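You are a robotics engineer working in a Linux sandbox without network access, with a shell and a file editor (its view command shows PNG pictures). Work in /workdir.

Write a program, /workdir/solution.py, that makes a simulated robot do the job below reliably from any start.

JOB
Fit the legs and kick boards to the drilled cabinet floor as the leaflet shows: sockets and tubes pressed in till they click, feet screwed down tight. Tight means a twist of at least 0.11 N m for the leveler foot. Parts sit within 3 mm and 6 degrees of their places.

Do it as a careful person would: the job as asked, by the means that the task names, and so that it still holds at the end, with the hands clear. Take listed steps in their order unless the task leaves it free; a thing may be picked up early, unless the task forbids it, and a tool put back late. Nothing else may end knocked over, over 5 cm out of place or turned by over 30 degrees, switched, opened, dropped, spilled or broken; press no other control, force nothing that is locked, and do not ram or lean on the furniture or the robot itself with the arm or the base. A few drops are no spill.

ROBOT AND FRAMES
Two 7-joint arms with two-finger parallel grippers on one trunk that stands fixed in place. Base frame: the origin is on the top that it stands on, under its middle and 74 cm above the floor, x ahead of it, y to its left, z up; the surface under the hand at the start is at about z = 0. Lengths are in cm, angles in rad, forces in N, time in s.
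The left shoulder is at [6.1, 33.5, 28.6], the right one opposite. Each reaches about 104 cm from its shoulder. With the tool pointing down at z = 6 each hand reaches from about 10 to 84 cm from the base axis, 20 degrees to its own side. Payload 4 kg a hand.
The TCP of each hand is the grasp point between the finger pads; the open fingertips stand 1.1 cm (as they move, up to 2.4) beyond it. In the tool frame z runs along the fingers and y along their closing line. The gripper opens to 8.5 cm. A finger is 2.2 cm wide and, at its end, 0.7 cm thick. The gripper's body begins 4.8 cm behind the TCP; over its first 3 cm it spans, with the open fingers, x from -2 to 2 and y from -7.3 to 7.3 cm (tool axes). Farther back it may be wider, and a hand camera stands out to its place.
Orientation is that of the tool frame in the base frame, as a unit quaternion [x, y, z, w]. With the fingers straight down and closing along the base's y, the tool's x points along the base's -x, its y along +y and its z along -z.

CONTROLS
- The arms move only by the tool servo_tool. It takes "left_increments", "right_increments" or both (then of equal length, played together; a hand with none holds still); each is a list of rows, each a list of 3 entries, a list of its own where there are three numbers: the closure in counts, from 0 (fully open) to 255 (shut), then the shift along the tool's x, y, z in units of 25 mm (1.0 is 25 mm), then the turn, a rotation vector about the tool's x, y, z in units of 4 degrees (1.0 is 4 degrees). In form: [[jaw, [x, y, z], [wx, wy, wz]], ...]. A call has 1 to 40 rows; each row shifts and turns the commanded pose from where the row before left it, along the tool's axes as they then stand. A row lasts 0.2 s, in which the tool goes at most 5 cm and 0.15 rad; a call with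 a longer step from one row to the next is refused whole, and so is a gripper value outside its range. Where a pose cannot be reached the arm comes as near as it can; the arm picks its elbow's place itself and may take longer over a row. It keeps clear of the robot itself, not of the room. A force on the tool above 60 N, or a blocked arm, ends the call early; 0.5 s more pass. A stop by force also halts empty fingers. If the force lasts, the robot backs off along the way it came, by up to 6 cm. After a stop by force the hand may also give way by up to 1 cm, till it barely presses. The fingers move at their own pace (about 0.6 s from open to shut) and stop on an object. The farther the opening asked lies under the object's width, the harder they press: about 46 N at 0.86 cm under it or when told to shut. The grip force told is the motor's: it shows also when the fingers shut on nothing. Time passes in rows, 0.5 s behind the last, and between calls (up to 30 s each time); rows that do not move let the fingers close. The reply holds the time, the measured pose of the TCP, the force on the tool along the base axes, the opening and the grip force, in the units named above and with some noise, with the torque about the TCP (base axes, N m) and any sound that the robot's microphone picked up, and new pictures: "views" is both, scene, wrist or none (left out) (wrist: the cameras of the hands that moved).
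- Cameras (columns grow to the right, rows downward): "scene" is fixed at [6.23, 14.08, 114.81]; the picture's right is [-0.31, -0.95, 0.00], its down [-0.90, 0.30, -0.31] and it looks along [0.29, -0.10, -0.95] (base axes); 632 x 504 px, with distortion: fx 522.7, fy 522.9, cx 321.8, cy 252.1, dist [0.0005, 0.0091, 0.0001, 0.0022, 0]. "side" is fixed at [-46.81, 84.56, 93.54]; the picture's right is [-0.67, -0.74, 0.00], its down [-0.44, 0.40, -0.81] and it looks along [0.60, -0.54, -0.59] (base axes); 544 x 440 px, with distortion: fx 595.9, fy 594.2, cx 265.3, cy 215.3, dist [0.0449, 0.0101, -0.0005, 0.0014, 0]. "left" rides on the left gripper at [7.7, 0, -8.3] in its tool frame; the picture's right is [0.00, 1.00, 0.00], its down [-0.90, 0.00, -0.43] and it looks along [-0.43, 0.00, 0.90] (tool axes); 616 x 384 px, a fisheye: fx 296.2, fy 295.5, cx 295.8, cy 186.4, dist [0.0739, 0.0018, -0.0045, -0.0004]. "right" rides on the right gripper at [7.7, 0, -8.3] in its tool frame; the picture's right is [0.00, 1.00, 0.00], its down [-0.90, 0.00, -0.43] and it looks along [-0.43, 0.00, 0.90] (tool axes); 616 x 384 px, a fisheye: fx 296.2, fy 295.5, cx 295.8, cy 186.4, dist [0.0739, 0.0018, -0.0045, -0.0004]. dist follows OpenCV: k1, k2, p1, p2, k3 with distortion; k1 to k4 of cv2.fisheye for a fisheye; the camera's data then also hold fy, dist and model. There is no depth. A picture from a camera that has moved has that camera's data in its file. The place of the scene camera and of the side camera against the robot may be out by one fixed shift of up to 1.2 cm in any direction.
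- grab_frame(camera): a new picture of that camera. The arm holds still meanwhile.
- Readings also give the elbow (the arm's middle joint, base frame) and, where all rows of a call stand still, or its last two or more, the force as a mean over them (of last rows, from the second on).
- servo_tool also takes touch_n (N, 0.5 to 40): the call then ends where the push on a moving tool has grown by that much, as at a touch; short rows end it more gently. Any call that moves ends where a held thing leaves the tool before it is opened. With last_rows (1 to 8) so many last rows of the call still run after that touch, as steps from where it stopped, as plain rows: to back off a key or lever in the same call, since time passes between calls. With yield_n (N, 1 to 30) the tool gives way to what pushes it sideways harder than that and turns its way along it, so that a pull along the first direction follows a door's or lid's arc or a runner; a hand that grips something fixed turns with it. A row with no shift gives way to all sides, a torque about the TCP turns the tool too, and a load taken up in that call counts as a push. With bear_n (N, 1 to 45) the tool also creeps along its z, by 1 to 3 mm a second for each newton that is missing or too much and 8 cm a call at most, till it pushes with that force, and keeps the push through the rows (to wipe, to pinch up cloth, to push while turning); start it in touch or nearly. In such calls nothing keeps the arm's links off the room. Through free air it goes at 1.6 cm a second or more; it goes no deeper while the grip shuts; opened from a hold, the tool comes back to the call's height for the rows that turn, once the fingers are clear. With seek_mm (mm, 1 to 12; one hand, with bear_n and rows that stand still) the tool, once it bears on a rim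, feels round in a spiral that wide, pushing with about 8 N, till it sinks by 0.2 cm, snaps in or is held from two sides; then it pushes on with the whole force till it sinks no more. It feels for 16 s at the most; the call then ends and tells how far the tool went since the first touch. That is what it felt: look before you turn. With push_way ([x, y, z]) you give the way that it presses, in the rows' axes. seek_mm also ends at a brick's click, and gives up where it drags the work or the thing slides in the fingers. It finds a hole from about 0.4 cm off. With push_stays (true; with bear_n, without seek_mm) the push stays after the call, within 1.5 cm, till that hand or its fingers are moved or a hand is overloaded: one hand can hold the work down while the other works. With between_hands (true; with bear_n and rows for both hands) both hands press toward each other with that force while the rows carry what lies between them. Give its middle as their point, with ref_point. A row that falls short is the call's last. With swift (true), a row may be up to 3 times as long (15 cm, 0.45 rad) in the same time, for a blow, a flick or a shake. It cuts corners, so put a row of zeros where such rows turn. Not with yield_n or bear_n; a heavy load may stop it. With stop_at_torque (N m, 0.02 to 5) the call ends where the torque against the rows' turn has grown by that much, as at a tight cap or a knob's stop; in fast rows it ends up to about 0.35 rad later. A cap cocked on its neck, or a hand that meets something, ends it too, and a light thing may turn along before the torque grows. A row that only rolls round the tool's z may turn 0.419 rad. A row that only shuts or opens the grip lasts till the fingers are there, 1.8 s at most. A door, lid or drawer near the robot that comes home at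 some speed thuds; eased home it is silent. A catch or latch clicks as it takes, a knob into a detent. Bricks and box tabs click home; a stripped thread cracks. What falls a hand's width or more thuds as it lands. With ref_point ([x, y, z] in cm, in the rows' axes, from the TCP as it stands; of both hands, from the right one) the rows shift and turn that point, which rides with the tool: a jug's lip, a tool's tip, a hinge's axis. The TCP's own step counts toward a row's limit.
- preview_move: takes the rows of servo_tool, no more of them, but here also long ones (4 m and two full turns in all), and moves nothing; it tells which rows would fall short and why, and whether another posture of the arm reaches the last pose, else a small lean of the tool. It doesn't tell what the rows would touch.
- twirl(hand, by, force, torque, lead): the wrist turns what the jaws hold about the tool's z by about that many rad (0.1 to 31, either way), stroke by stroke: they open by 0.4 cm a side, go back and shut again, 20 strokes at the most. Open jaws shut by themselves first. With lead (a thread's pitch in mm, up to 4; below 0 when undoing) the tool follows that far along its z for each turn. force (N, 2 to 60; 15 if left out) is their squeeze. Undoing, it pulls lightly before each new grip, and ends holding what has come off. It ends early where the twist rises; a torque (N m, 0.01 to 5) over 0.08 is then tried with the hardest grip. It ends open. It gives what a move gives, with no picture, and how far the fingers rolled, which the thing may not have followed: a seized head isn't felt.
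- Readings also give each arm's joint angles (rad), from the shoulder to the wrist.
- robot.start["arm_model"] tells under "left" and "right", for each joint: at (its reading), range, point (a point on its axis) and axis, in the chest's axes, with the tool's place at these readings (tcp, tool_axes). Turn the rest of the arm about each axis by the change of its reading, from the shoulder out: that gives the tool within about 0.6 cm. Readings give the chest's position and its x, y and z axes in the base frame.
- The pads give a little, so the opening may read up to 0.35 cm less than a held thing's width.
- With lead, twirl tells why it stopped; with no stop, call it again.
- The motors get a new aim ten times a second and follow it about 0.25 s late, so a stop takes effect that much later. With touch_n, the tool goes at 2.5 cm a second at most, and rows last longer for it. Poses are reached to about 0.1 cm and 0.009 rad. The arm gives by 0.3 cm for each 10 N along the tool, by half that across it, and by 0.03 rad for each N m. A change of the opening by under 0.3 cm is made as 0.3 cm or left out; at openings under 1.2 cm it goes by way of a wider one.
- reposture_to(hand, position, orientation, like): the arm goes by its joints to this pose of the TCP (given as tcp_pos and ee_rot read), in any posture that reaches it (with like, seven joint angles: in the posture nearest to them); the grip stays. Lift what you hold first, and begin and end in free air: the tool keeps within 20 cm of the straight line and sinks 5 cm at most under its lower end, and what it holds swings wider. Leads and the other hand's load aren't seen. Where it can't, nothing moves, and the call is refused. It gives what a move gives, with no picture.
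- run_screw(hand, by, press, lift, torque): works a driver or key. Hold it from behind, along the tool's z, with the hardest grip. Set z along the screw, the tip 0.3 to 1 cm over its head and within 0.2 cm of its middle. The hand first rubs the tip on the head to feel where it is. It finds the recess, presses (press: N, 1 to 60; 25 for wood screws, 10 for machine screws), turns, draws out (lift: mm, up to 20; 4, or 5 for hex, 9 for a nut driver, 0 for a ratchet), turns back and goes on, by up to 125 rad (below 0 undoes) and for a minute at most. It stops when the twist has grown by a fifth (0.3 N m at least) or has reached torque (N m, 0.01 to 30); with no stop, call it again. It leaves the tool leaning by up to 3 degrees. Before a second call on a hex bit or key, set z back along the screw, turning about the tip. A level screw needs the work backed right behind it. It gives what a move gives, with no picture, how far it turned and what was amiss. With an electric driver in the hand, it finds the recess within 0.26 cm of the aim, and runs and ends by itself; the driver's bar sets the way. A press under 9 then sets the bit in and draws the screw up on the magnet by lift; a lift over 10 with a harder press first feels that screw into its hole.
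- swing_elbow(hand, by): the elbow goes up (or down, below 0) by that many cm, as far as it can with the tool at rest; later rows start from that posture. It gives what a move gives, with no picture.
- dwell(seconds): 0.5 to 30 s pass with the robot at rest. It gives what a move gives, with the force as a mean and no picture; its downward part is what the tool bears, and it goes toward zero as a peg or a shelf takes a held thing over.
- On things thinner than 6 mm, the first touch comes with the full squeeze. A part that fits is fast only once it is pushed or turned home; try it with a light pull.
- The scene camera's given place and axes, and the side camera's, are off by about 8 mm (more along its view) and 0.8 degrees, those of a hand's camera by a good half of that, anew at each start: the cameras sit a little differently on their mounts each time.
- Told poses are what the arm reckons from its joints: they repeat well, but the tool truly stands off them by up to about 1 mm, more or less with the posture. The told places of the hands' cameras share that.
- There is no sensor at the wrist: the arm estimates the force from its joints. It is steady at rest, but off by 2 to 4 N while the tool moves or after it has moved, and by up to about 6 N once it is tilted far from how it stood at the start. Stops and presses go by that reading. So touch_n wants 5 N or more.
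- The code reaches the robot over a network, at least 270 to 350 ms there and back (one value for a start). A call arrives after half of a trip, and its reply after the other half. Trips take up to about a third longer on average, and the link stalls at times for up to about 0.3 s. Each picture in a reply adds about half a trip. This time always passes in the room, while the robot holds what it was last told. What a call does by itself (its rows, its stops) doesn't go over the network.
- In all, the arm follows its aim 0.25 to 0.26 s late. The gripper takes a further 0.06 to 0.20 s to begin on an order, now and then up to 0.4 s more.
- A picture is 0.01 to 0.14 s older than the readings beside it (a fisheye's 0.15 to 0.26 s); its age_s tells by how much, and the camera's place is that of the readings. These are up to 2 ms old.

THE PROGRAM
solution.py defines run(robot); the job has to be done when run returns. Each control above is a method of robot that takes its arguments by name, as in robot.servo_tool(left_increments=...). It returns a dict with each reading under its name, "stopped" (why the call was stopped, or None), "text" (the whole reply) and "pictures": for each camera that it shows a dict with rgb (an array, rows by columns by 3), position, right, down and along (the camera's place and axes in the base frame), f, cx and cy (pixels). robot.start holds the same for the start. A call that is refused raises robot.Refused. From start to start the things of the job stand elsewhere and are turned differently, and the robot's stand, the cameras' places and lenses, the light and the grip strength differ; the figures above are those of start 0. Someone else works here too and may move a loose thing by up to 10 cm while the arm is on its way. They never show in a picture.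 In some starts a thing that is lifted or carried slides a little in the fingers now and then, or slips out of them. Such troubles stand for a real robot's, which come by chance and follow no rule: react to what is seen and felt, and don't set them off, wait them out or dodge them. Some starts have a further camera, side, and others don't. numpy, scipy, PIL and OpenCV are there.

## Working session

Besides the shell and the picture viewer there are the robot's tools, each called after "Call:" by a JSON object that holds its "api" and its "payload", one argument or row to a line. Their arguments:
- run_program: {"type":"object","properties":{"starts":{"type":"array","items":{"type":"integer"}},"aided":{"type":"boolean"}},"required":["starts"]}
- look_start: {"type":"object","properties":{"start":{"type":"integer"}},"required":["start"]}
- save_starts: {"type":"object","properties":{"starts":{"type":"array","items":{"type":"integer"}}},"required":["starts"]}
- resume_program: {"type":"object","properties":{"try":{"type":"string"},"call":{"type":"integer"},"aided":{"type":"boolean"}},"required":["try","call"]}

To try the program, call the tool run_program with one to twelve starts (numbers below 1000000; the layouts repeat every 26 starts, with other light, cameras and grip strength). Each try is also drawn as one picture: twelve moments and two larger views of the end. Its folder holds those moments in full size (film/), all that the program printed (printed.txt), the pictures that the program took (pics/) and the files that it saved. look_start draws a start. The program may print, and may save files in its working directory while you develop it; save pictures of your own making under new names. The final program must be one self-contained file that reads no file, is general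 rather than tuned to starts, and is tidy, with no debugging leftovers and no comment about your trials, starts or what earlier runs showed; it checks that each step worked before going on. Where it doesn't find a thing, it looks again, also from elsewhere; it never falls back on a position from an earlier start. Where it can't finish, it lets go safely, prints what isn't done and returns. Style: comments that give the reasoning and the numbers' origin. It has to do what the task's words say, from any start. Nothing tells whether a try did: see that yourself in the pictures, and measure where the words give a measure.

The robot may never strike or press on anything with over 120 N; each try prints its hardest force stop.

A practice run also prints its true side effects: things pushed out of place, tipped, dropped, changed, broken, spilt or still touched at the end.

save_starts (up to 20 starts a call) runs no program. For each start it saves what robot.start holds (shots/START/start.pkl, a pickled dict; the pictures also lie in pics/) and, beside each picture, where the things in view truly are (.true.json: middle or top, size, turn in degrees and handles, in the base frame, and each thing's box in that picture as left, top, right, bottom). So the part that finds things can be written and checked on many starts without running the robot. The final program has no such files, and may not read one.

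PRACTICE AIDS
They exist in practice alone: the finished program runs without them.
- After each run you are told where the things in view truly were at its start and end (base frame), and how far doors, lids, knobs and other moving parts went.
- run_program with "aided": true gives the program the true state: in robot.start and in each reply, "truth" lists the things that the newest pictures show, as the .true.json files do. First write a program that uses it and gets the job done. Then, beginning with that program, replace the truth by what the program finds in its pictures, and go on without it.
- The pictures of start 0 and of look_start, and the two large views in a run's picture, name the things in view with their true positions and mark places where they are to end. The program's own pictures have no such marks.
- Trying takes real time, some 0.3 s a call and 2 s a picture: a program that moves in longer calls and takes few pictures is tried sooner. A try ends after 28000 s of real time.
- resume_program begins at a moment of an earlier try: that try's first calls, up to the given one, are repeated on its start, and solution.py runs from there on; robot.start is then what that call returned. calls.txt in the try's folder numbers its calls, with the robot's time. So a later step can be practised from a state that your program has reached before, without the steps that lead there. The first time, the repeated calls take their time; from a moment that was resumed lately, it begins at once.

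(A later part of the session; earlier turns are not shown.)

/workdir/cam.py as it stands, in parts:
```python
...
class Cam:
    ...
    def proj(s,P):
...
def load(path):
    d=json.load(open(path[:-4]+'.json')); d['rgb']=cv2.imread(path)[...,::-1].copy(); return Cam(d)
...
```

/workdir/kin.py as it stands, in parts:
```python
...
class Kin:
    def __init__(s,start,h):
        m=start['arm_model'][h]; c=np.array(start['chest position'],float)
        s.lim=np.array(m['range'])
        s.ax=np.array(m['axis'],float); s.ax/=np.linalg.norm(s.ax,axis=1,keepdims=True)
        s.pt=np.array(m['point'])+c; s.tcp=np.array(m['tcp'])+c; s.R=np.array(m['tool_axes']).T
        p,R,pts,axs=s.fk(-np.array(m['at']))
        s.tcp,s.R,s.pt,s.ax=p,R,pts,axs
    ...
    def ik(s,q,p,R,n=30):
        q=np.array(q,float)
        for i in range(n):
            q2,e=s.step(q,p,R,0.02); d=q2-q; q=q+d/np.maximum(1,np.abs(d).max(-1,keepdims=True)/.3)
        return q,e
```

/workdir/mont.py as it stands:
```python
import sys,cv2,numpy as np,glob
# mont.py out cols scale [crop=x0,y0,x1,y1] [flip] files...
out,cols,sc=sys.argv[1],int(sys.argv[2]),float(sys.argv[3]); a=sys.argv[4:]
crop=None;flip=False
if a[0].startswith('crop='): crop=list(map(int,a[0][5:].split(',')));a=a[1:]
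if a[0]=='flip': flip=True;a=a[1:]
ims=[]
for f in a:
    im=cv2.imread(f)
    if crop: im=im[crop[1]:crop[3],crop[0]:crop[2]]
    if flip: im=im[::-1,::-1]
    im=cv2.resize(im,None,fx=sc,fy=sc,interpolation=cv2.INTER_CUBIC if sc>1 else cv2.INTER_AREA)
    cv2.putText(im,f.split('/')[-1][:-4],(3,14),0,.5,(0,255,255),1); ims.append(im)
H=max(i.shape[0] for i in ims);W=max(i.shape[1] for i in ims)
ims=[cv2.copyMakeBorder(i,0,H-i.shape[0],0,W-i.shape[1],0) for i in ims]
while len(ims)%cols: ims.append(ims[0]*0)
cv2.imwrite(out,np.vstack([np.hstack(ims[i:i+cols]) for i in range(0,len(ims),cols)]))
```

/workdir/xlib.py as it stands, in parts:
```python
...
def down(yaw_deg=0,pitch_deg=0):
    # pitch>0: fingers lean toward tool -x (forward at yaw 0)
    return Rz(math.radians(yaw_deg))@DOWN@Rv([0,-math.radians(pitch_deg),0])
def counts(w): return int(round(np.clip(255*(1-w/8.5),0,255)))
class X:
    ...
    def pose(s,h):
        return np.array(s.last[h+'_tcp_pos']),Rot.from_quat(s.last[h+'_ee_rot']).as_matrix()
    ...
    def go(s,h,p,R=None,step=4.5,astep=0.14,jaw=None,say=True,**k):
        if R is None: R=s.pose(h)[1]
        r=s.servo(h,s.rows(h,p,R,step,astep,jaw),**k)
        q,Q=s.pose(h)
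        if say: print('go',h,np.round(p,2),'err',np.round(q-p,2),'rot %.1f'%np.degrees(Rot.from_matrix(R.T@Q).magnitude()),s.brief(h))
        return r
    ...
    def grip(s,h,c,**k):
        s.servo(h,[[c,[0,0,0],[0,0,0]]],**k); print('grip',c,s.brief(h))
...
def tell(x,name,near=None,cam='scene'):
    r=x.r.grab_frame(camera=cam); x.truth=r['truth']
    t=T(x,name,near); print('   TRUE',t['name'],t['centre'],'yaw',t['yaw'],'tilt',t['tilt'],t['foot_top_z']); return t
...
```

View /workdir/v/a.png

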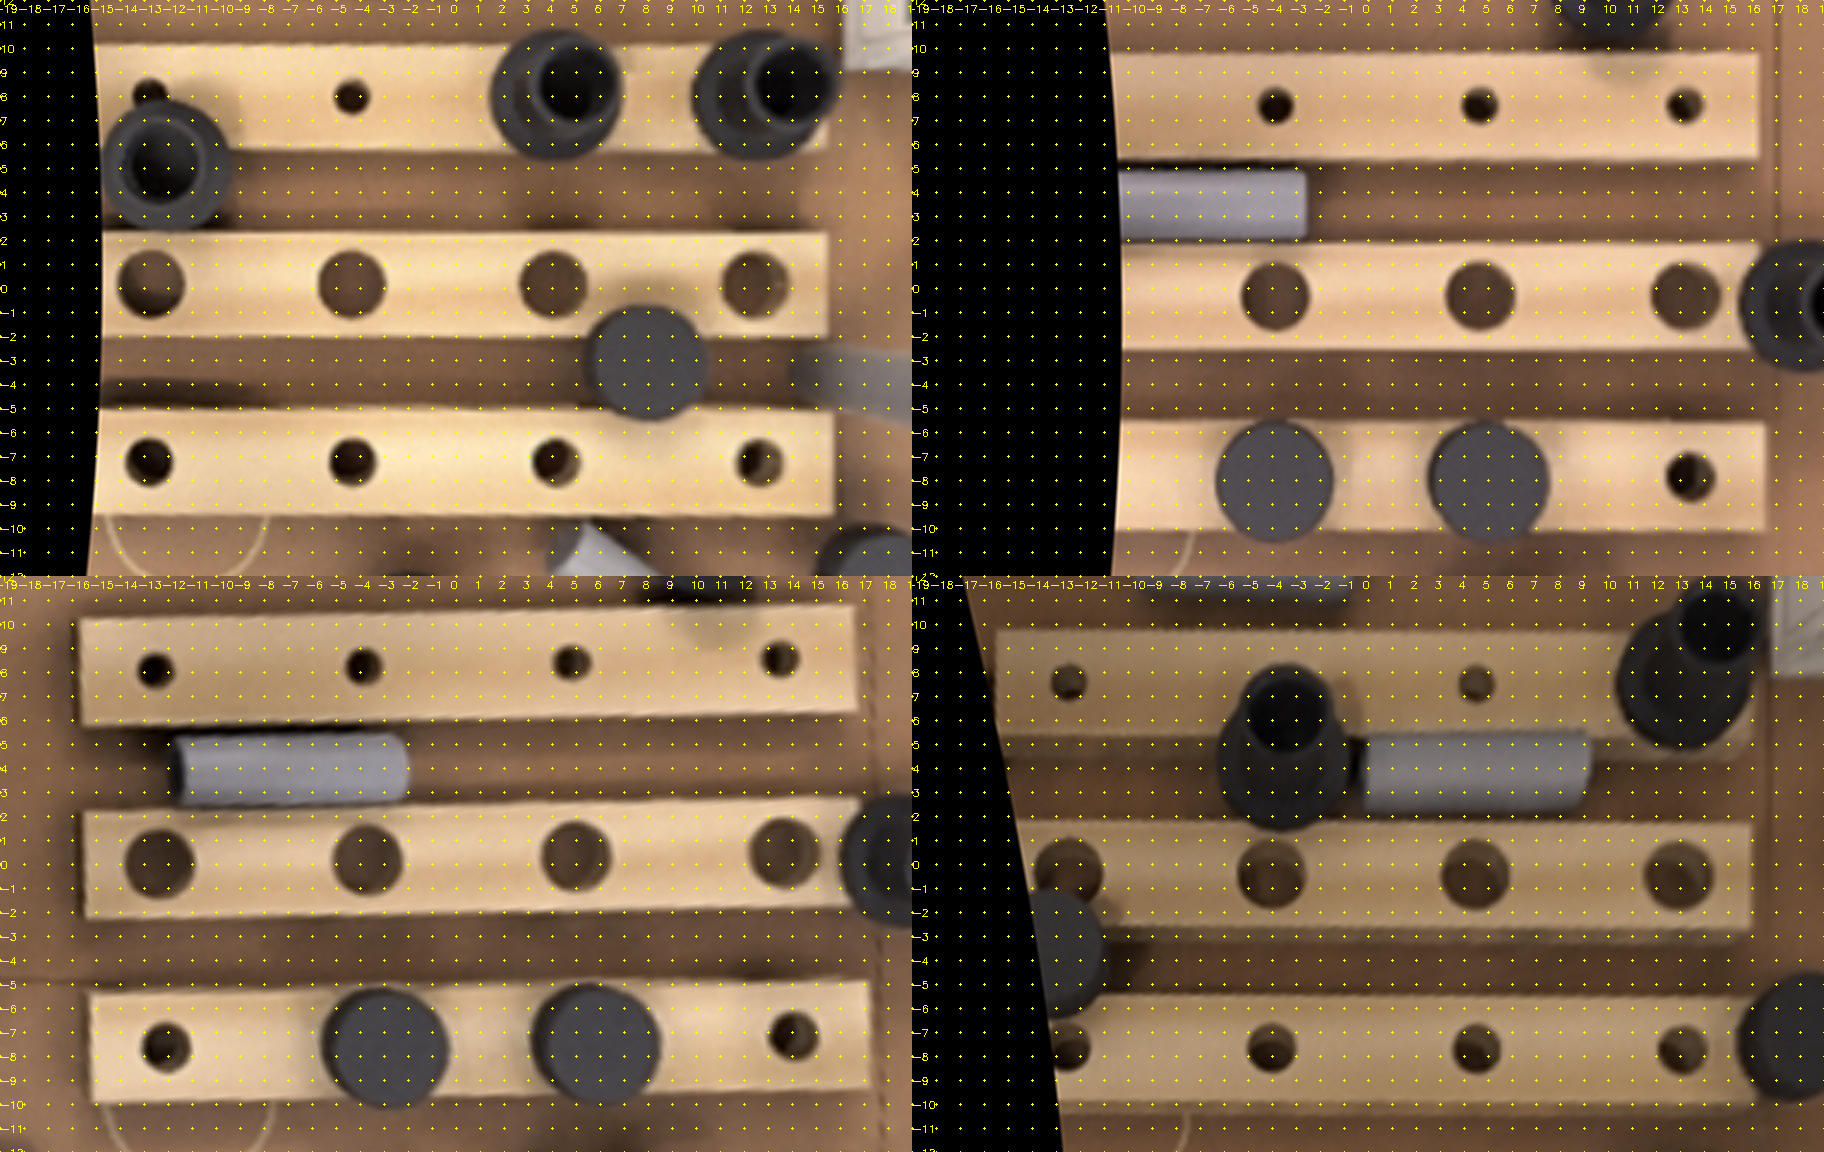

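```bash
cd /workdir; cat >> xlib.py <<'E'
from kin import Kin
def rep(x,h,p,R,seed=None):
    K=Kin(x.r.start,h); best=None
    for s7 in (-2,0,2):
        q,e=K.ik([0,.4,0,1.6,0,1.1,s7],np.array(p,float),R,60)
        c=e*1e3+abs(q[6])+abs(q[2])
        if best is None or c<best[0]: best=(c,q)
    x.last=x.r.reposture_to(hand=h,position=list(map(float,p)),orientation=Rot.from_matrix(R).as_quat().tolist(),like=best[1].tolist())
def ext(w): return 1.1+math.sqrt(5.67**2-(max(w,1.1)/2-.55)**2)-4.3
E
cat > solution.py <<'E'
import sys; sys.path.insert(0,'/workdir')
from xlib import *
np.set_printoptions(precision=2,suppress=True,linewidth=200)
def run(robot):
    x=X(robot); h='right'
    x.go('left',[40,35,32],down(0),say=False)
    rep(x,h,[44,-17,25],down(180))
    x.grip(h,255)
    for p in ([46,-9.5],[46,-17.5],[47.6,-25],[41.8,-25]):
        x.go(h,p+[7],down(180),say=False)
        x.go(h,p+[2.6],down(180),step=0.12,touch_n=5,say=False); print(p,'height',x.pose(h)[0][2]-2.39)
        x.go(h,p+[9],down(180),say=False)
    x.go(h,[46,-17,14],down(180),jaw=counts(4.2),say=False)
    # tube: the open end is toward -x, so lean toward +x with the camera on top
    R=down(180,-45)
    print(R)
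    x.go(h,[32,-13.7,14],R,views='wrist')
    for zt in (1.75,1.55,1.45):
        tip=np.array([30.5,-13.7,zt]); p=tip+[0,0,1.1*.707]-R[:,2]*2.39
        x.go(h,p+[0,0,2],R,say=False,jaw=counts(4.2))
        x.go(h,p,R,step=.3,touch_n=5,views='wrist')
        x.grip(h,255,views='wrist')
        x.go(h,p+[0,0,4],R,step=1,views='wrist')
        t=tell(x,'tube',[30,-13.7])
        if t['centre'][2]>3: break
E
```

```text
(no output)
```

Call:
{"api": "run_program", "payload": {
  "starts": [4],
  "aided": true
}}

```text
start 4: the program ran to its end; ended at 76 s after 32 calls; force stops 0; side effects: none; picture: runs/007_start4/film.png
truly, at the start (base frame, cm): drilled cabinet floor middle [36.0, 20.1, 0.9], turned -90.0 degrees; long kick board middle [33.0, 55.8, 4.5], turned -41.0 degrees; short kick board middle [37.5, 40.2, 4.5], turned 180.0 degrees; corner connector middle [16.0, 20.5, 4.5], turned -70.0 degrees; leveler socket middle [8.3, -23.4, 2.1], turned 12.0 degrees; leveler socket middle [16.6, -33.0, 2.1], turned -40.0 degrees; leveler socket middle [47.4, -3.8, 2.1], turned 177.0 degrees; leveler socket middle [55.4, -17.9, 2.1], turned -14.0 degrees; leveler tube middle [36.7, -34.4, 1.4], turned -138.0 degrees; leveler tube middle [29.9, -13.7, 1.4], turned -180.0 degrees; leveler tube middle [10.6, 3.7, 1.4], turned -56.0 degrees; leveler tube middle [9.9, -12.1, 1.4], turned 99.0 degrees; leveler foot middle [44.2, -32.3, 1.7], turned -99.0 degrees; leveler foot middle [33.2, -25.0, 1.9], turned -90.0 degrees; leveler foot middle [41.8, -25.0, 1.9], turned -90.0 degrees; leveler foot middle [54.0, -35.1, 1.7], turned 89.0 degrees
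truly, at the end (base frame, cm): drilled cabinet floor middle [36.0, 20.1, 0.9], turned -90.0 degrees; long kick board middle [33.0, 55.8, 4.5], turned -41.0 degrees; short kick board middle [37.5, 40.2, 4.5], turned 180.0 degrees; corner connector middle [16.0, 20.5, 4.5], turned -70.0 degrees; leveler socket middle [8.3, -23.4, 2.1], turned 12.0 degrees; leveler socket middle [16.6, -33.0, 2.1], turned -40.0 degrees; leveler socket middle [47.4, -3.8, 2.1], turned 177.0 degrees; leveler socket middle [55.4, -17.9, 2.1], turned -14.0 degrees; leveler tube middle [36.7, -34.4, 1.4], turned -138.0 degrees; leveler tube middle [29.9, -13.7, 1.4], turned -180.0 degrees; leveler tube middle [10.6, 3.7, 1.4], turned -56.0 degrees; leveler tube middle [9.9, -12.1, 1.4], turned 99.0 degrees; leveler foot middle [44.2, -32.3, 1.7], turned -99.0 degrees; leveler foot middle [33.2, -25.0, 1.9], turned -90.0 degrees; leveler foot middle [41.8, -25.0, 1.9], turned -90.0 degrees; leveler foot middle [54.0, -35.1, 1.7], turned 89.0 degrees
1 -0.    0.71]
 [-0.   -1.   -0.  ]
 [ 0.71  0.   -0.71]]
go [ 3.66 -0.71  0.01] 11.5 t=51.3 p=[35.66, -14.41, 14.01] F=[-2.2, -3.1, -0.6] T=[0.56, -0.3, 0.35] w=4.23 g=0.0 stop=None ['right hand out of reach, approached as far as the arm can: row 5 (row 5: joint 4 at its end (1 is at the shoulder); short by 1.3 cm and 0.07 rad)']
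go [ 5.5  -0.28  7.76] 9.3 t=60.5 p=[34.31, -13.98, 11.98] F=[-4.1, -1.8, 0.4] T=[0.49, -0.52, 0.3] w=4.23 g=0.1 stop=None ['right hand out of reach, approached as far as the arm can: row 9 (row 9: joint 4 at its end (1 is at the shoulder); short by 0.5 cm and 0.017 rad)']
grip 255 t=62.1 p=[34.32, -13.98, 12.0] F=[-4.1, -1.8, 0.4] T=[0.48, -0.53, 0.29] w=0.0 g=34.9 stop=None 
go [ 5.28 -0.16  3.77] 9.3 t=63.2 p=[34.09, -13.86, 11.99] F=[-4.3, -3.3, -0.9] T=[0.71, -0.73, 0.38] w=0.0 g=34.6 stop=None ['right hand out of reach, approached as far as the arm can: row 1 (row 1: joint 4 at its end (1 is at the shoulder); short by 0.8 cm and 0.017 rad)']
   TRUE leveler tube [29.9, -13.7, 1.4] yaw -180.0 tilt 90 [0.0, 2.8]
go [5.   0.08 7.4 ] 8.8 t=66.8 p=[33.81, -13.62, 11.42] F=[-4.4, -0.8, 0.7] T=[0.24, -0.57, 0.28] w=4.23 g=0.2 stop=None ['right hand out of reach, approached as far as the arm can: row 3 (row 3: joint 4 at its end (1 is at the shoulder); short by 0.4 cm and 0.017 rad)']
grip 255 t=68.3 p=[33.81, -13.62, 11.41] F=[-2.6, -2.7, 0.6] T=[0.46, -0.38, 0.34] w=0.0 g=38.3 stop=None 
go [4.79 0.13 3.27] 8.5 t=69.4 p=[33.6, -13.57, 11.29] F=[-4.4, -2.8, -1.3] T=[0.44, -0.7, 0.27] w=0.0 g=38.3 stop=None ['right hand out of reach, approached as far as the arm can: row 1 (row 1: joint 4 at its end (1 is at the shoulder); short by 0.7 cm and 0.017 rad)']
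   TRUE leveler tube [29.9, -13.7, 1.4] yaw -180.0 tilt 90 [0.0, 2.8]
go [4.4  0.49 6.73] 8.1 t=72.9 p=[33.21, -13.21, 10.65] F=[-2.6, -0.5, -0.3] T=[0.17, -0.33, 0.21] w=4.17 g=0.0 stop=None ['right hand out of reach, approached as far as the arm can: row 3 (row 3: joint 4 at its end (1 is at the shoulder); short by 0.5 cm and 0.017 rad)']
grip 255 t=74.5 p=[33.21, -13.2, 10.7] F=[-1.5, -2.6, 1.7] T=[0.41, -0.05, 0.32] w=0.0 g=34.3 stop=None 
go [4.26 0.58 2.65] 8.0 t=75.6 p=[33.07, -13.12, 10.57] F=[-3.8, -3.1, -0.2] T=[0.49, -0.46, 0.35] w=0.0 g=33.8 stop=None ['right hand out of reach, approached as far as the arm can: row 1 (row 1: joint 4 at its end (1 is at the shoulder); short by 0.7 cm and 0.017 rad)']
   TRUE leveler tube [29.9, -13.7, 1.4] yaw -180.0 tilt 90 [0.0, 2.8]
```

```bash
cd /workdir; R=$(ls -d runs/* | tail -1); cat $R/printed.txt | cut -c1-220 | head -42; ls $R/pics | grep png | tr '\n' ' '; python3 mont.py v/a.png 3 1 $(ls $R/pics/*right.png | tail -3)
```

```text
grip 255 t=13.8 p=[44.01, -17.01, 25.0] F=[-0.4, -2.9, -1.1] T=[0.58, -0.04, -0.03] w=0.0 g=39.3 stop=None 
[46, -9.5] height 1.4099999999999997
[46, -17.5] height 1.42
[47.6, -25] height 1.8000000000000003
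[41.8, -25] height 3.56
[[ 0.71 -0.    0.71]
 [-0.   -1.   -0.  ]
 [ 0.71  0.   -0.71]]
go [ 3.66 -0.71  0.01] 11.5 t=51.3 p=[35.66, -14.41, 14.01] F=[-2.2, -3.1, -0.6] T=[0.56, -0.3, 0.35] w=4.23 g=0.0 stop=None ['right hand out of reach, approached as far as the arm can: row 5 (row 5: joint 4 at its end (
go [ 5.5  -0.28  7.76] 9.3 t=60.5 p=[34.31, -13.98, 11.98] F=[-4.1, -1.8, 0.4] T=[0.49, -0.52, 0.3] w=4.23 g=0.1 stop=None ['right hand out of reach, approached as far as the arm can: row 9 (row 9: joint 4 at its end (1 
grip 255 t=62.1 p=[34.32, -13.98, 12.0] F=[-4.1, -1.8, 0.4] T=[0.48, -0.53, 0.29] w=0.0 g=34.9 stop=None 
go [ 5.28 -0.16  3.77] 9.3 t=63.2 p=[34.09, -13.86, 11.99] F=[-4.3, -3.3, -0.9] T=[0.71, -0.73, 0.38] w=0.0 g=34.6 stop=None ['right hand out of reach, approached as far as the arm can: row 1 (row 1: joint 4 at its end (
   TRUE leveler tube [29.9, -13.7, 1.4] yaw -180.0 tilt 90 [0.0, 2.8]
go [5.   0.08 7.4 ] 8.8 t=66.8 p=[33.81, -13.62, 11.42] F=[-4.4, -0.8, 0.7] T=[0.24, -0.57, 0.28] w=4.23 g=0.2 stop=None ['right hand out of reach, approached as far as the arm can: row 3 (row 3: joint 4 at its end (1 is
grip 255 t=68.3 p=[33.81, -13.62, 11.41] F=[-2.6, -2.7, 0.6] T=[0.46, -0.38, 0.34] w=0.0 g=38.3 stop=None 
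go [4.79 0.13 3.27] 8.5 t=69.4 p=[33.6, -13.57, 11.29] F=[-4.4, -2.8, -1.3] T=[0.44, -0.7, 0.27] w=0.0 g=38.3 stop=None ['right hand out of reach, approached as far as the arm can: row 1 (row 1: joint 4 at its end (1 is 
   TRUE leveler tube [29.9, -13.7, 1.4] yaw -180.0 tilt 90 [0.0, 2.8]
go [4.4  0.49 6.73] 8.1 t=72.9 p=[33.21, -13.21, 10.65] F=[-2.6, -0.5, -0.3] T=[0.17, -0.33, 0.21] w=4.17 g=0.0 stop=None ['right hand out of reach, approached as far as the arm can: row 3 (row 3: joint 4 at its end (1 i
grip 255 t=74.5 p=[33.21, -13.2, 10.7] F=[-1.5, -2.6, 1.7] T=[0.41, -0.05, 0.32] w=0.0 g=34.3 stop=None 
go [4.26 0.58 2.65] 8.0 t=75.6 p=[33.07, -13.12, 10.57] F=[-3.8, -3.1, -0.2] T=[0.49, -0.46, 0.35] w=0.0 g=33.8 stop=None ['right hand out of reach, approached as far as the arm can: row 1 (row 1: joint 4 at its end (1 i
   TRUE leveler tube [29.9, -13.7, 1.4] yaw -180.0 tilt 90 [0.0, 2.8]
000_left.png 000_right.png 000_scene.png 000_side.png 022_right.png 025_right.png 027_right.png 028_right.png 029_scene.png 031_right.png 032_right.png 033_right.png 035_scene.png 037_right.png 038_right.png 039_right.png 041_scene.png 
```

View /workdir/v/a.png

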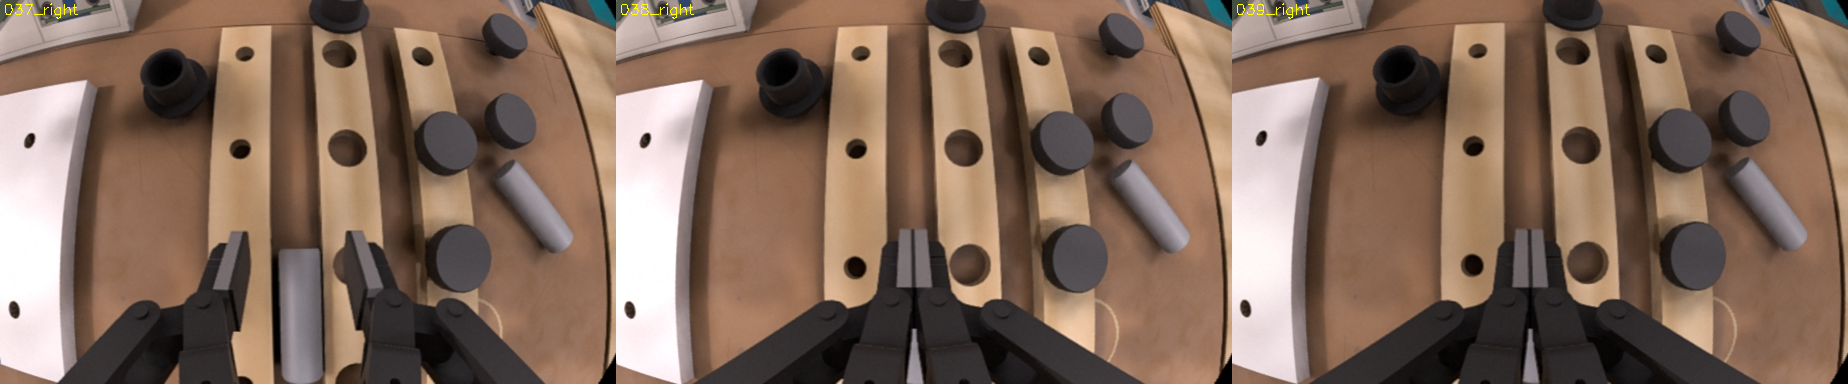

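```bash
cd /workdir
mkdir -p src; cat > src/p0_head.py <<'E'
"""Fit legs and kick boards to a drilled cabinet floor with a two-armed robot.

The leaflet's order is kept: sockets, tubes, long board, corner connector, short board, feet.
Lengths are in cm, angles in rad, forces in N; poses are 4 x 4 matrices in the base frame.
"""
import itertools
import math
from collections import namedtuple

import cv2
import numpy as np
from scipy.ndimage import map_coordinates
from scipy.spatial.transform import Rotation

E
cat > src/p1_shapes.py <<'E'

# ======================================================================== poses and solids

X, Y, Z = np.eye(3)
DEG = math.pi / 180


def shift(v):
    """The pose(s) that shift by v."""
    v = np.asarray(v, float)
    pose = np.tile(np.eye(4), v.shape[:-1] + (1, 1))
    pose[..., :3, 3] = v
    return pose


def turn(axis, angle):
    """The pose(s) that turn about a unit axis through the origin."""
    k = np.cross(np.eye(3), axis)
    angle = np.asarray(angle, float)[..., None, None]
    pose = np.tile(np.eye(4), angle.shape[:-2] + (1, 1))
    pose[..., :3, :3] += np.sin(angle) * k + (1 - np.cos(angle)) * (k @ k)
    return pose


def twist(shift_and_rotvec):
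    """The pose of a shift and a rotation vector."""
    pose = shift(shift_and_rotvec[:3])
    pose[:3, :3] = Rotation.from_rotvec(shift_and_rotvec[3:]).as_matrix()
    return pose


def flat(x, y, yaw, z=0.0):
    return shift([x, y, z]) @ turn(Z, yaw)


def inv(pose):
    return np.linalg.inv(pose)


def place(pose):
    return pose[..., :3, 3]


def heading(pose):
    return math.atan2(pose[1, 0], pose[0, 0])


def carry(pose, points):
    """Points (n x 3) under a pose or under each of several."""
    return np.asarray(points) @ np.swapaxes(pose[..., :3, :3], -1, -2) + pose[..., None, :3, 3]


def length(v):
    return np.linalg.norm(v, axis=-1)


def unit(v):
    return v / np.maximum(length(v), 1e-9)[..., None]


def apart(a, b):
    """Distance and angle between two poses."""
    return length(place(a) - place(b)), Rotation.from_matrix(a[:3, :3].T @ b[:3, :3]).magnitude()


def between(a, b, share):
    """The pose at that share of the straight way from a to b."""
    rotvec = Rotation.from_matrix(a[:3, :3].T @ b[:3, :3]).as_rotvec()
    return shift(share * (place(b) - place(a))) @ a @ twist([0, 0, 0, *(share * rotvec)])


class Solid(namedtuple("Solid", "pose half round")):
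    """A box or (round) a cylinder along its z, by its middle and half sizes."""

    def moved(self, pose):
        return Solid(pose @ self.pose, self.half, self.round)

    def grown(self, by):
        return Solid(self.pose, self.half + by, self.round)

    def distance(self, points):
        """Signed distance of points from the surface."""
        local = np.abs((points - place(self.pose)) @ self.pose[:3, :3])
        if self.round:
            over = np.stack([np.hypot(local[:, 0], local[:, 1]), local[:, 2]], 1) - self.half[1:]
        else:
            over = local - self.half
        return length(np.maximum(over, 0)) + np.minimum(over.max(1), 0)

    def hides(self, eye, points):
        """Which points the solid hides from the eye."""
        o = (eye - place(self.pose)) @ self.pose[:3, :3]
        d = (points - eye) @ self.pose[:3, :3] + 1e-9
        a, b = (-self.half - o) / d, (self.half - o) / d
        enter, leave = np.minimum(a, b).max(1), np.maximum(a, b).min(1)
        if self.round:
            dd = d[:, 0] ** 2 + d[:, 1] ** 2
            middle = -(d[:, :2] @ o[:2]) / dd
            chord = np.sqrt(np.maximum(middle ** 2 - (o[:2] @ o[:2] - self.half[0] ** 2) / dd, 0))
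            enter, leave = np.maximum(enter, middle - chord), np.minimum(leave, middle + chord)
        return (enter < leave) & (enter < 1) & (leave > 0)

    def corners(self):
        """Points whose hull is the solid."""
        if self.round:
            around = np.arange(16) * math.pi / 8
            local = [(math.cos(a), math.sin(a), z) for z in (-1, 1) for a in around]
        else:
            local = list(itertools.product((-1, 1), repeat=3))
        return carry(self.pose, local * self.half)


def box(x0, x1, y0, y1, z0, z1):
    low, high = np.array([x0, y0, z0], float), np.array([x1, y1, z1], float)
    return Solid(shift((low + high) / 2), np.abs(high - low) / 2, False)


def cylinder(radius, z0, z1, x=0.0, y=0.0):
    return Solid(shift([x, y, (z0 + z1) / 2]), np.array([radius, radius, (z1 - z0) / 2]), True)


def gaps(points, radii, solids, far=3.0):
    """The least gap, up to `far`, between each set of balls (n x m x 3) and the solids."""
    points, radii = points.reshape(-1, 3), np.broadcast_to(radii, points.shape[:-1])
    count, radii = radii.shape, radii.ravel()
    gap = np.full(len(points), far)
    x, y, low = points[:, 0].copy(), points[:, 1].copy(), points[:, 2] - radii - far
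    for solid in solids:
        extent = np.abs(solid.pose[:3, :3]) @ solid.half
        middle = place(solid.pose)
        near = np.flatnonzero(low < middle[2] + extent[2])
        near = near[np.abs(y[near] - middle[1]) < extent[1] + far + radii[near]]
        near = near[np.abs(x[near] - middle[0]) < extent[0] + far + radii[near]]
        if len(near):
            gap[near] = np.minimum(gap[near], solid.distance(points[near]) - radii[near])
    return gap.reshape(count).min(-1)


# ======================================================================== the kit and the bench
# Sizes were measured in calibrated hand-camera pictures and by touch. Each part's origin lies in
# the middle of the end that goes down, with z up as the part is fitted.

FLOOR_TOP = 1.8
HOLES = [(-9.5, -7.5), (9.5, -7.5), (-9.5, 7.5), (9.5, 7.5)]    # the front is the floor's -y side
CLIP_OUT = 3.95                      # from a board's middle plane to the axes of its clips
CLIPS = {"long board": ((-10.6, 8.4), 3.4, 4.6), "short board": ((-6.4, 8.6), 4.8, 6.0)}   # x, z, z


def board_shape(kind, half_length):
    along, z0, z1 = CLIPS[kind]
    return ([box(-half_length, half_length, -0.6, 0.6, 0, 9)]
            + [box(x - 0.75, x + 0.75, 0.6, CLIP_OUT - 1.7, z0, z1) for x in along]
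            + [cylinder(1.85, z0, z1, x, CLIP_OUT) for x in along])


SHAPES = {
    "floor": [box(-15, 15, -13, 13, 0, FLOOR_TOP)],
    "socket": [cylinder(0.7, 0, 1.2), cylinder(2.8, 1.2, 1.7), cylinder(1.85, 1.7, 4.2)],
    "tube": [cylinder(1.4, 0, 9.1)],
    "foot": [cylinder(0.9, 0, 1.6), cylinder(2.4, 1.6, 3.4)],
    "long board": board_shape("long board", 13.6),
    "short board": board_shape("short board", 11.6),
    # A square core with two channels, open toward +x and +y, between fins.
    "connector": [box(-0.9, 0.9, -0.9, 0.9, 0, 9),
                  box(0.9, 1.7, -0.9, -0.7, 0, 9), box(0.9, 1.7, 0.7, 0.9, 0, 9),
                  box(-0.9, -0.7, 0.9, 1.7, 0, 9), box(0.7, 0.9, 0.9, 1.7, 0, 9)],
    "racks": [box(-16, 16, y - 2.25, y + 2.25, 0, top) for y, top in ((8, 1.4), (0, 1.4), (-7.5, 1.8))],
    # The leaflet leans back from its lower edge (the origin) on a stand behind it.
    "leaflet": [box(0, 31.2, -21, 21, -0.1, 0.1).moved(turn(Y, -60 * DEG))],
}
ROUND = ("socket", "tube", "foot")
BOARDS = ("long board", "short board")
BORES = {"socket": (1.45, 4.2), "tube": (0.87, 9.1)}            # radius and height of the open end

# The places in the floor's frame, as the leaflet's view from above has them.
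CORNER = (HOLES[0][0] - CLIP_OUT, HOLES[0][1] - CLIP_OUT)
SEATS = {
    "socket": [shift([x, y, 0.6]) for x, y in HOLES],
    "tube": [shift([x, y, 2.3]) for x, y in HOLES],
    "foot": [shift([x, y, 9.8]) for x, y in HOLES],
    "long board": [flat(1.1, CORNER[1], 0, FLOOR_TOP)],
    "short board": [flat(CORNER[0], 1.1, -math.pi / 2, FLOOR_TOP)],
    "connector": [flat(*CORNER, 0, FLOOR_TOP)],
}

# The robot's camera post (foot, plate, pole) and the two columns that carry the arms.
POST = [cylinder(5.3, 0, 7), cylinder(4, 7, 11), box(-11, 8, -3.2, 3.2, 9.5, 13), cylinder(2.3, 11, 110)]
COLUMNS = {side: [cylinder(4.9, 0, 28, 6, y), box(-1, 6, y - 3.6, y + 3.6, 0, 9)]
           for side, y in (("left", 33), ("right", -33))}


class Thing:
    """A part or a piece of furniture; a fitted part has a seat, its pose in the floor's frame."""

    def __init__(self, kind, pose):
        self.kind, self.pose, self.seat = kind, pose, None

    def solids(self):
        return [solid.moved(self.pose) for solid in SHAPES[self.kind]]

    def middle(self):
        return place(self.pose @ shift([0, 0, height(self.kind) / 2]))


def height(kind):
    return max(solid.pose[2, 3] + solid.half[2] for solid in SHAPES[kind])


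def balls(kind):
    """Small balls all over a part, to check its way while it is carried."""
    points = []
    for solid in SHAPES[kind]:
        steps = [np.linspace(-h, h, 2 + int(h)) for h in solid.half]
        if solid.round:
            around = np.arange(8) * math.pi / 4
            local = [(solid.half[0] * math.cos(a), solid.half[0] * math.sin(a), z)
                     for a in around for z in steps[2]]
        else:
            local = list(itertools.product(*steps))
        points.append(carry(solid.pose, local))
    return np.vstack(points)

E
cat > src/p2_arm.py <<'E'

# ======================================================================== the robot's geometry

FULL_OPENING = 8.5
DOWN = turn(Y, math.pi)              # fingers down, the camera on the side of -x
CAMERA = np.array([7.7, 0, -8.3])    # the hand camera's place in the tool frame


def tip_reach(opening):
    """How far the fingertips stand beyond the TCP: they swing on 5.67 cm links (fitted to touches)."""
    return math.sqrt(5.67 ** 2 - (max(opening, 1.1) / 2 - 0.55) ** 2) - 3.2


def pad_balls(opening):
    """The finger pads (2.2 x 0.7 x 3.8 cm) in the tool frame, as rows of x, y, z, radius."""
    y, tip = opening / 2, tip_reach(opening)
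    one = [(x, y + 0.35, tip - back, 0.35) for x in (-0.75, 0, 0.75) for back in (0.35, 1.1, 2.0, 3.0)]
    one += [(x, y + out, tip, 0) for x in (-1.1, 1.1) for out in (0, 0.7)]
    return np.vstack([one, np.multiply(one, [1, -1, 1, 1])])


def body_balls(opening):
    """The rest of the hand likewise: links, palm, hand camera and the wrist's sensor housing."""
    y, tip = opening / 2, tip_reach(opening)
    knuckle, root = np.array([y + 2.2, tip - 5.0]), np.array([5.2 + y / 4, -8.4])
    hinge, pivot = np.array([y + 0.7, tip - 4.6]), np.array([1.3, -7.6])
    one = [(0, y + 0.65, tip - 2.6, 0.7)]
    one += [(x, y + 1.1, tip - 3.8, 0.9) for x in (-0.5, 0.5)]
    one += [(x, *(knuckle + s * (root - knuckle)), 1.1) for x in (-0.5, 0.5) for s in (0, 0.35, 0.7, 1)]
    one += [(x, *(hinge + s * (pivot - hinge)), 1.0) for x in (-1, 1) for s in (0, 0.4, 0.8)]
    one += [(0, 2.0, -8.6, 2.6), (0, 4.2, -8.8, 1.7), (6.2, 2.8, -18.2, 2.2)]
    middle = [(0, 0, -10.8, 4.0), (0, 0, -14, 4.2), (5, 0, -11.5, 1.8), (8.2, 0, -9.4, 3.0),
              (6.2, 0, -18.2, 2.4)]
    return np.vstack([one, np.multiply(one, [1, -1, 1, 1]), middle])


class Chain:
    """One arm's kinematics, from the model that the robot tells."""

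    def __init__(self, start, side):
        model, chest = start["arm_model"][side], np.array(start["chest position"])
        self.limits = np.array(model["range"])
        self.axes, self.points = unit(np.array(model["axis"])), np.array(model["point"]) + chest
        self.tool = shift(np.array(model["tcp"]) + chest)
        self.tool[:3, :3] = Rotation.from_matrix(np.transpose(model["tool_axes"])).as_matrix()
        # Refer all to zero readings, where the arm stands straight up with axes along z and y.
        self.tool, self.points, self.axes = self.forward(-np.array(model["at"]))
        self.signs = np.sign(self.axes.sum(1))

    def forward(self, q):
        """The tool's pose, and a point and the axis of each joint."""
        q = np.asarray(q, float)
        link = np.tile(np.eye(4), q.shape[:-1] + (1, 1))
        points, axes = [], []
        for i, (point, axis) in enumerate(zip(self.points, self.axes)):
            points.append(link[..., :3, :3] @ point + place(link))
            axes.append(link[..., :3, :3] @ axis)
            link = link @ turn(axis, q[..., i])
            link[..., :3, 3] = points[-1] - link[..., :3, :3] @ point
        return link @ self.tool, np.stack(points, -2), np.stack(axes, -2)

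    def follow(self, q, pose, steps=3):
        """Joints for a nearby pose by the least change, as the robot's servo finds them."""
        for _ in range(steps):
            tool, points, axes = self.forward(q)
            lever = np.cross(axes, place(tool)[..., None, :] - points)
            rows = np.concatenate([lever / 30, axes], -1)      # 30 cm count as much as 1 rad
            off = pose[..., :3, :3] @ np.swapaxes(tool[..., :3, :3], -1, -2)
            spin = (off - np.swapaxes(off, -1, -2))[..., [2, 0, 1], [1, 2, 0]] / 2
            error = np.concatenate([(place(pose) - place(tool)) / 30, spin], -1)[..., None]
            q = q + (rows @ np.linalg.solve(np.swapaxes(rows, -1, -2) @ rows + 1e-3 * np.eye(6), error))[..., 0]
        return q

    def postures(self, poses):
        """Joints (n x 14 x 7) for n tool poses: seven leans of the elbow, the wrist bent either way.

        The closed form is that of a ball shoulder and a ball wrist; NaN where there is none.
        """
        upper, fore = self.points[3, 2] - self.points[1, 2], self.points[5, 2] - self.points[3, 2]
        shoulder = np.array([*self.points[0, :2], self.points[1, 2]])
        aside = self.points[2, 1] - self.points[0, 1], self.points[4, 1] - self.points[2, 1]
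        wrist = (place(poses) - (self.tool[2, 3] - self.points[5, 2]) * poses[:, :3, 2] - shoulder)[:, None]
        q3 = np.array([0, -0.5, 0.5, -1.0, 1.0, -1.5, 1.5]) + 0 * wrist[..., 0]
        sideways = 0.0
        with np.errstate(invalid="ignore"):
            for _ in range(3):      # the links' small side offsets, by iteration
                square = (wrist ** 2).sum(-1) - aside[1] ** 2 - 2 * aside[0] * sideways + aside[0] ** 2
                q4 = np.arccos((square - upper ** 2 - fore ** 2) / (2 * upper * fore)) + 0 * q3
                sideways = fore * np.sin(q4) * np.sin(q3) + aside[1] * np.cos(q3) + aside[0]
            ahead = fore * np.sin(q4) * np.cos(q3) - aside[1] * np.sin(q3)
            out = np.sqrt(wrist[..., 0] ** 2 + wrist[..., 1] ** 2 - sideways ** 2)
            q1 = np.arctan2(wrist[..., 1], wrist[..., 0]) - np.arctan2(sideways, out)
            q2 = np.arctan2(out, wrist[..., 2]) - np.arctan2(ahead, upper + fore * np.cos(q4))
            arm = turn(Z, q1) @ turn(Y, q2) @ turn(Z, q3) @ turn(Y, q4)
            rest = np.swapaxes(arm[..., :3, :3], -1, -2) @ poses[:, None, :3, :3] @ self.tool[:3, :3].T
            q5, q6 = np.arctan2(rest[..., 1, 2], rest[..., 0, 2]), np.arccos(rest[..., 2, 2])
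            q7 = np.arctan2(rest[..., 2, 1], -rest[..., 2, 0])
            q = np.concatenate([np.stack([q1, q2, q3, q4, q5, q6, q7], -1),
                                np.stack([q1, q2, q3, q4, q5 + math.pi, -q6, q7 + math.pi], -1)], 1)
            return (q * self.signs + math.pi) % (2 * math.pi) - math.pi

    def room(self, q):
        """How far the joint nearest to its end is from it."""
        return np.minimum(q - self.limits[:, 0], self.limits[:, 1] - q).min(-1)

    # Balls along the links, as shares of the way from one joint's point to another's.
    LINKS = np.array([(1, 3, 0, 7.0), (1, 3, 0.2, 6.3), (1, 3, 0.4, 5.3), (1, 3, 0.6, 5.3), (1, 3, 0.8, 6.3),
                      (3, 5, 0, 7.0), (3, 5, 0.22, 5.8), (3, 5, 0.44, 4.6), (3, 5, 0.63, 4.6),
                      (3, 5, 0.82, 5.2), (5, 6, 0, 5.8), (5, 6, 0.3, 5.0), (5, 6, 0.58, 4.3),
                      (5, 6, 0.82, 4.3)])

    def link_balls(self, q):
        """Middles and radii of the balls that cover the arm from the shoulder to the hand."""
        points = self.forward(q)[1]
        a, b = points[..., self.LINKS[:, 0].astype(int), :], points[..., self.LINKS[:, 1].astype(int), :]
        return a + self.LINKS[:, 2:3] * (b - a), self.LINKS[:, 3]

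E
cat > build.sh <<'E'
#!/bin/sh
cd /workdir; cat src/p*.py > core.py; python3 -c "import core"
E
chmod +x build.sh; ./build.sh; python3 - <<'E'
from core import *
import pickle,time
from cam import *
np.set_printoptions(precision=2,suppress=True,linewidth=200)
st=pickle.load(open('shots/0/start.pkl','rb'))
for side in('left','right'):
    ch=Chain(st,side); rng=np.random.default_rng(0)
    q=rng.uniform(-1,1,(2000,7))*[1.5,.5,1,1,2,1,3]+[0,.5,0,1.4,0,.8,0]
    T=ch.forward(q)[0]; t=time.time(); Q=ch.postures(T); t=time.time()-t
    e=length(place(ch.forward(np.nan_to_num(Q))[0])-place(T)[:,None]); ok=~np.isnan(Q).any(-1)
    print(t,ok.mean(),np.percentile(e[ok],[50,99,100]), np.abs(ch.forward(np.nan_to_num(Q))[0][...,:3,:3]-T[:,None,:3,:3])[ok].max())
def draw(c,im,P,r,s,col):
    for p,rr in zip(P,r):
        uv=c.proj(p); d=length(p-c.p)
        if d>rr+.5 and (p-c.p)@c.R[:,2]>0: cv2.circle(im,tuple(np.round((uv+.5)*s).astype(int)),int(s*c.f[0]*np.arcsin(rr/d)*d/((p-c.p)@c.R[:,2] if not c.fish else d))+1,col,1)
out=[]
for i,cn,s in((0,'side',1.75),(0,'scene',1.53),(0,'right',1.55),(7,'side',1.75)):
    st=pickle.load(open(f'shots/{i}/start.pkl','rb'));c=Cam(st['pictures'][cn]);im=cv2.resize(c.rgb[...,::-1],None,fx=s,fy=s,interpolation=cv2.INTER_CUBIC)
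    if cn=='right': im=(255*(im/255.)**.6).astype(np.uint8)
    for side in('left','right'):
        ch=Chain(st,side);q=st[side+'_joint angles'];T=ch.forward(q)[0]
        b=np.vstack([pad_balls(8.5),body_balls(8.5)]);draw(c,im,carry(T,b[:,:3]),b[:,3],s,(0,255,0))
        if cn!='right': draw(c,im,*ch.link_balls(q),s,(0,0,255))
    if cn!='right':
      for so in POST+COLUMNS['left']+COLUMNS['right']:
        P=so.corners(); P[:,2]=np.minimum(P[:,2],70)
        cv2.polylines(im,[cv2.convexHull(((c.proj(P)+.5)*s).astype(np.int32))],True,(255,0,0),1)
    o=np.zeros((770,960,3),np.uint8);o[:min(770,im.shape[0]),:min(960,im.shape[1])]=im[:770,:960];out.append(o)
cv2.imwrite('v/a.png',np.vstack([np.hstack(out[:2]),np.hstack(out[2:])]))
E
```

```text
0.028394460678100586 0.9952857142857143 [0.04 0.05 0.05] 0.00033103659454473966
0.013485193252563477 0.9954285714285714 [0.04 0.05 0.06] 0.00034703835223792723
```

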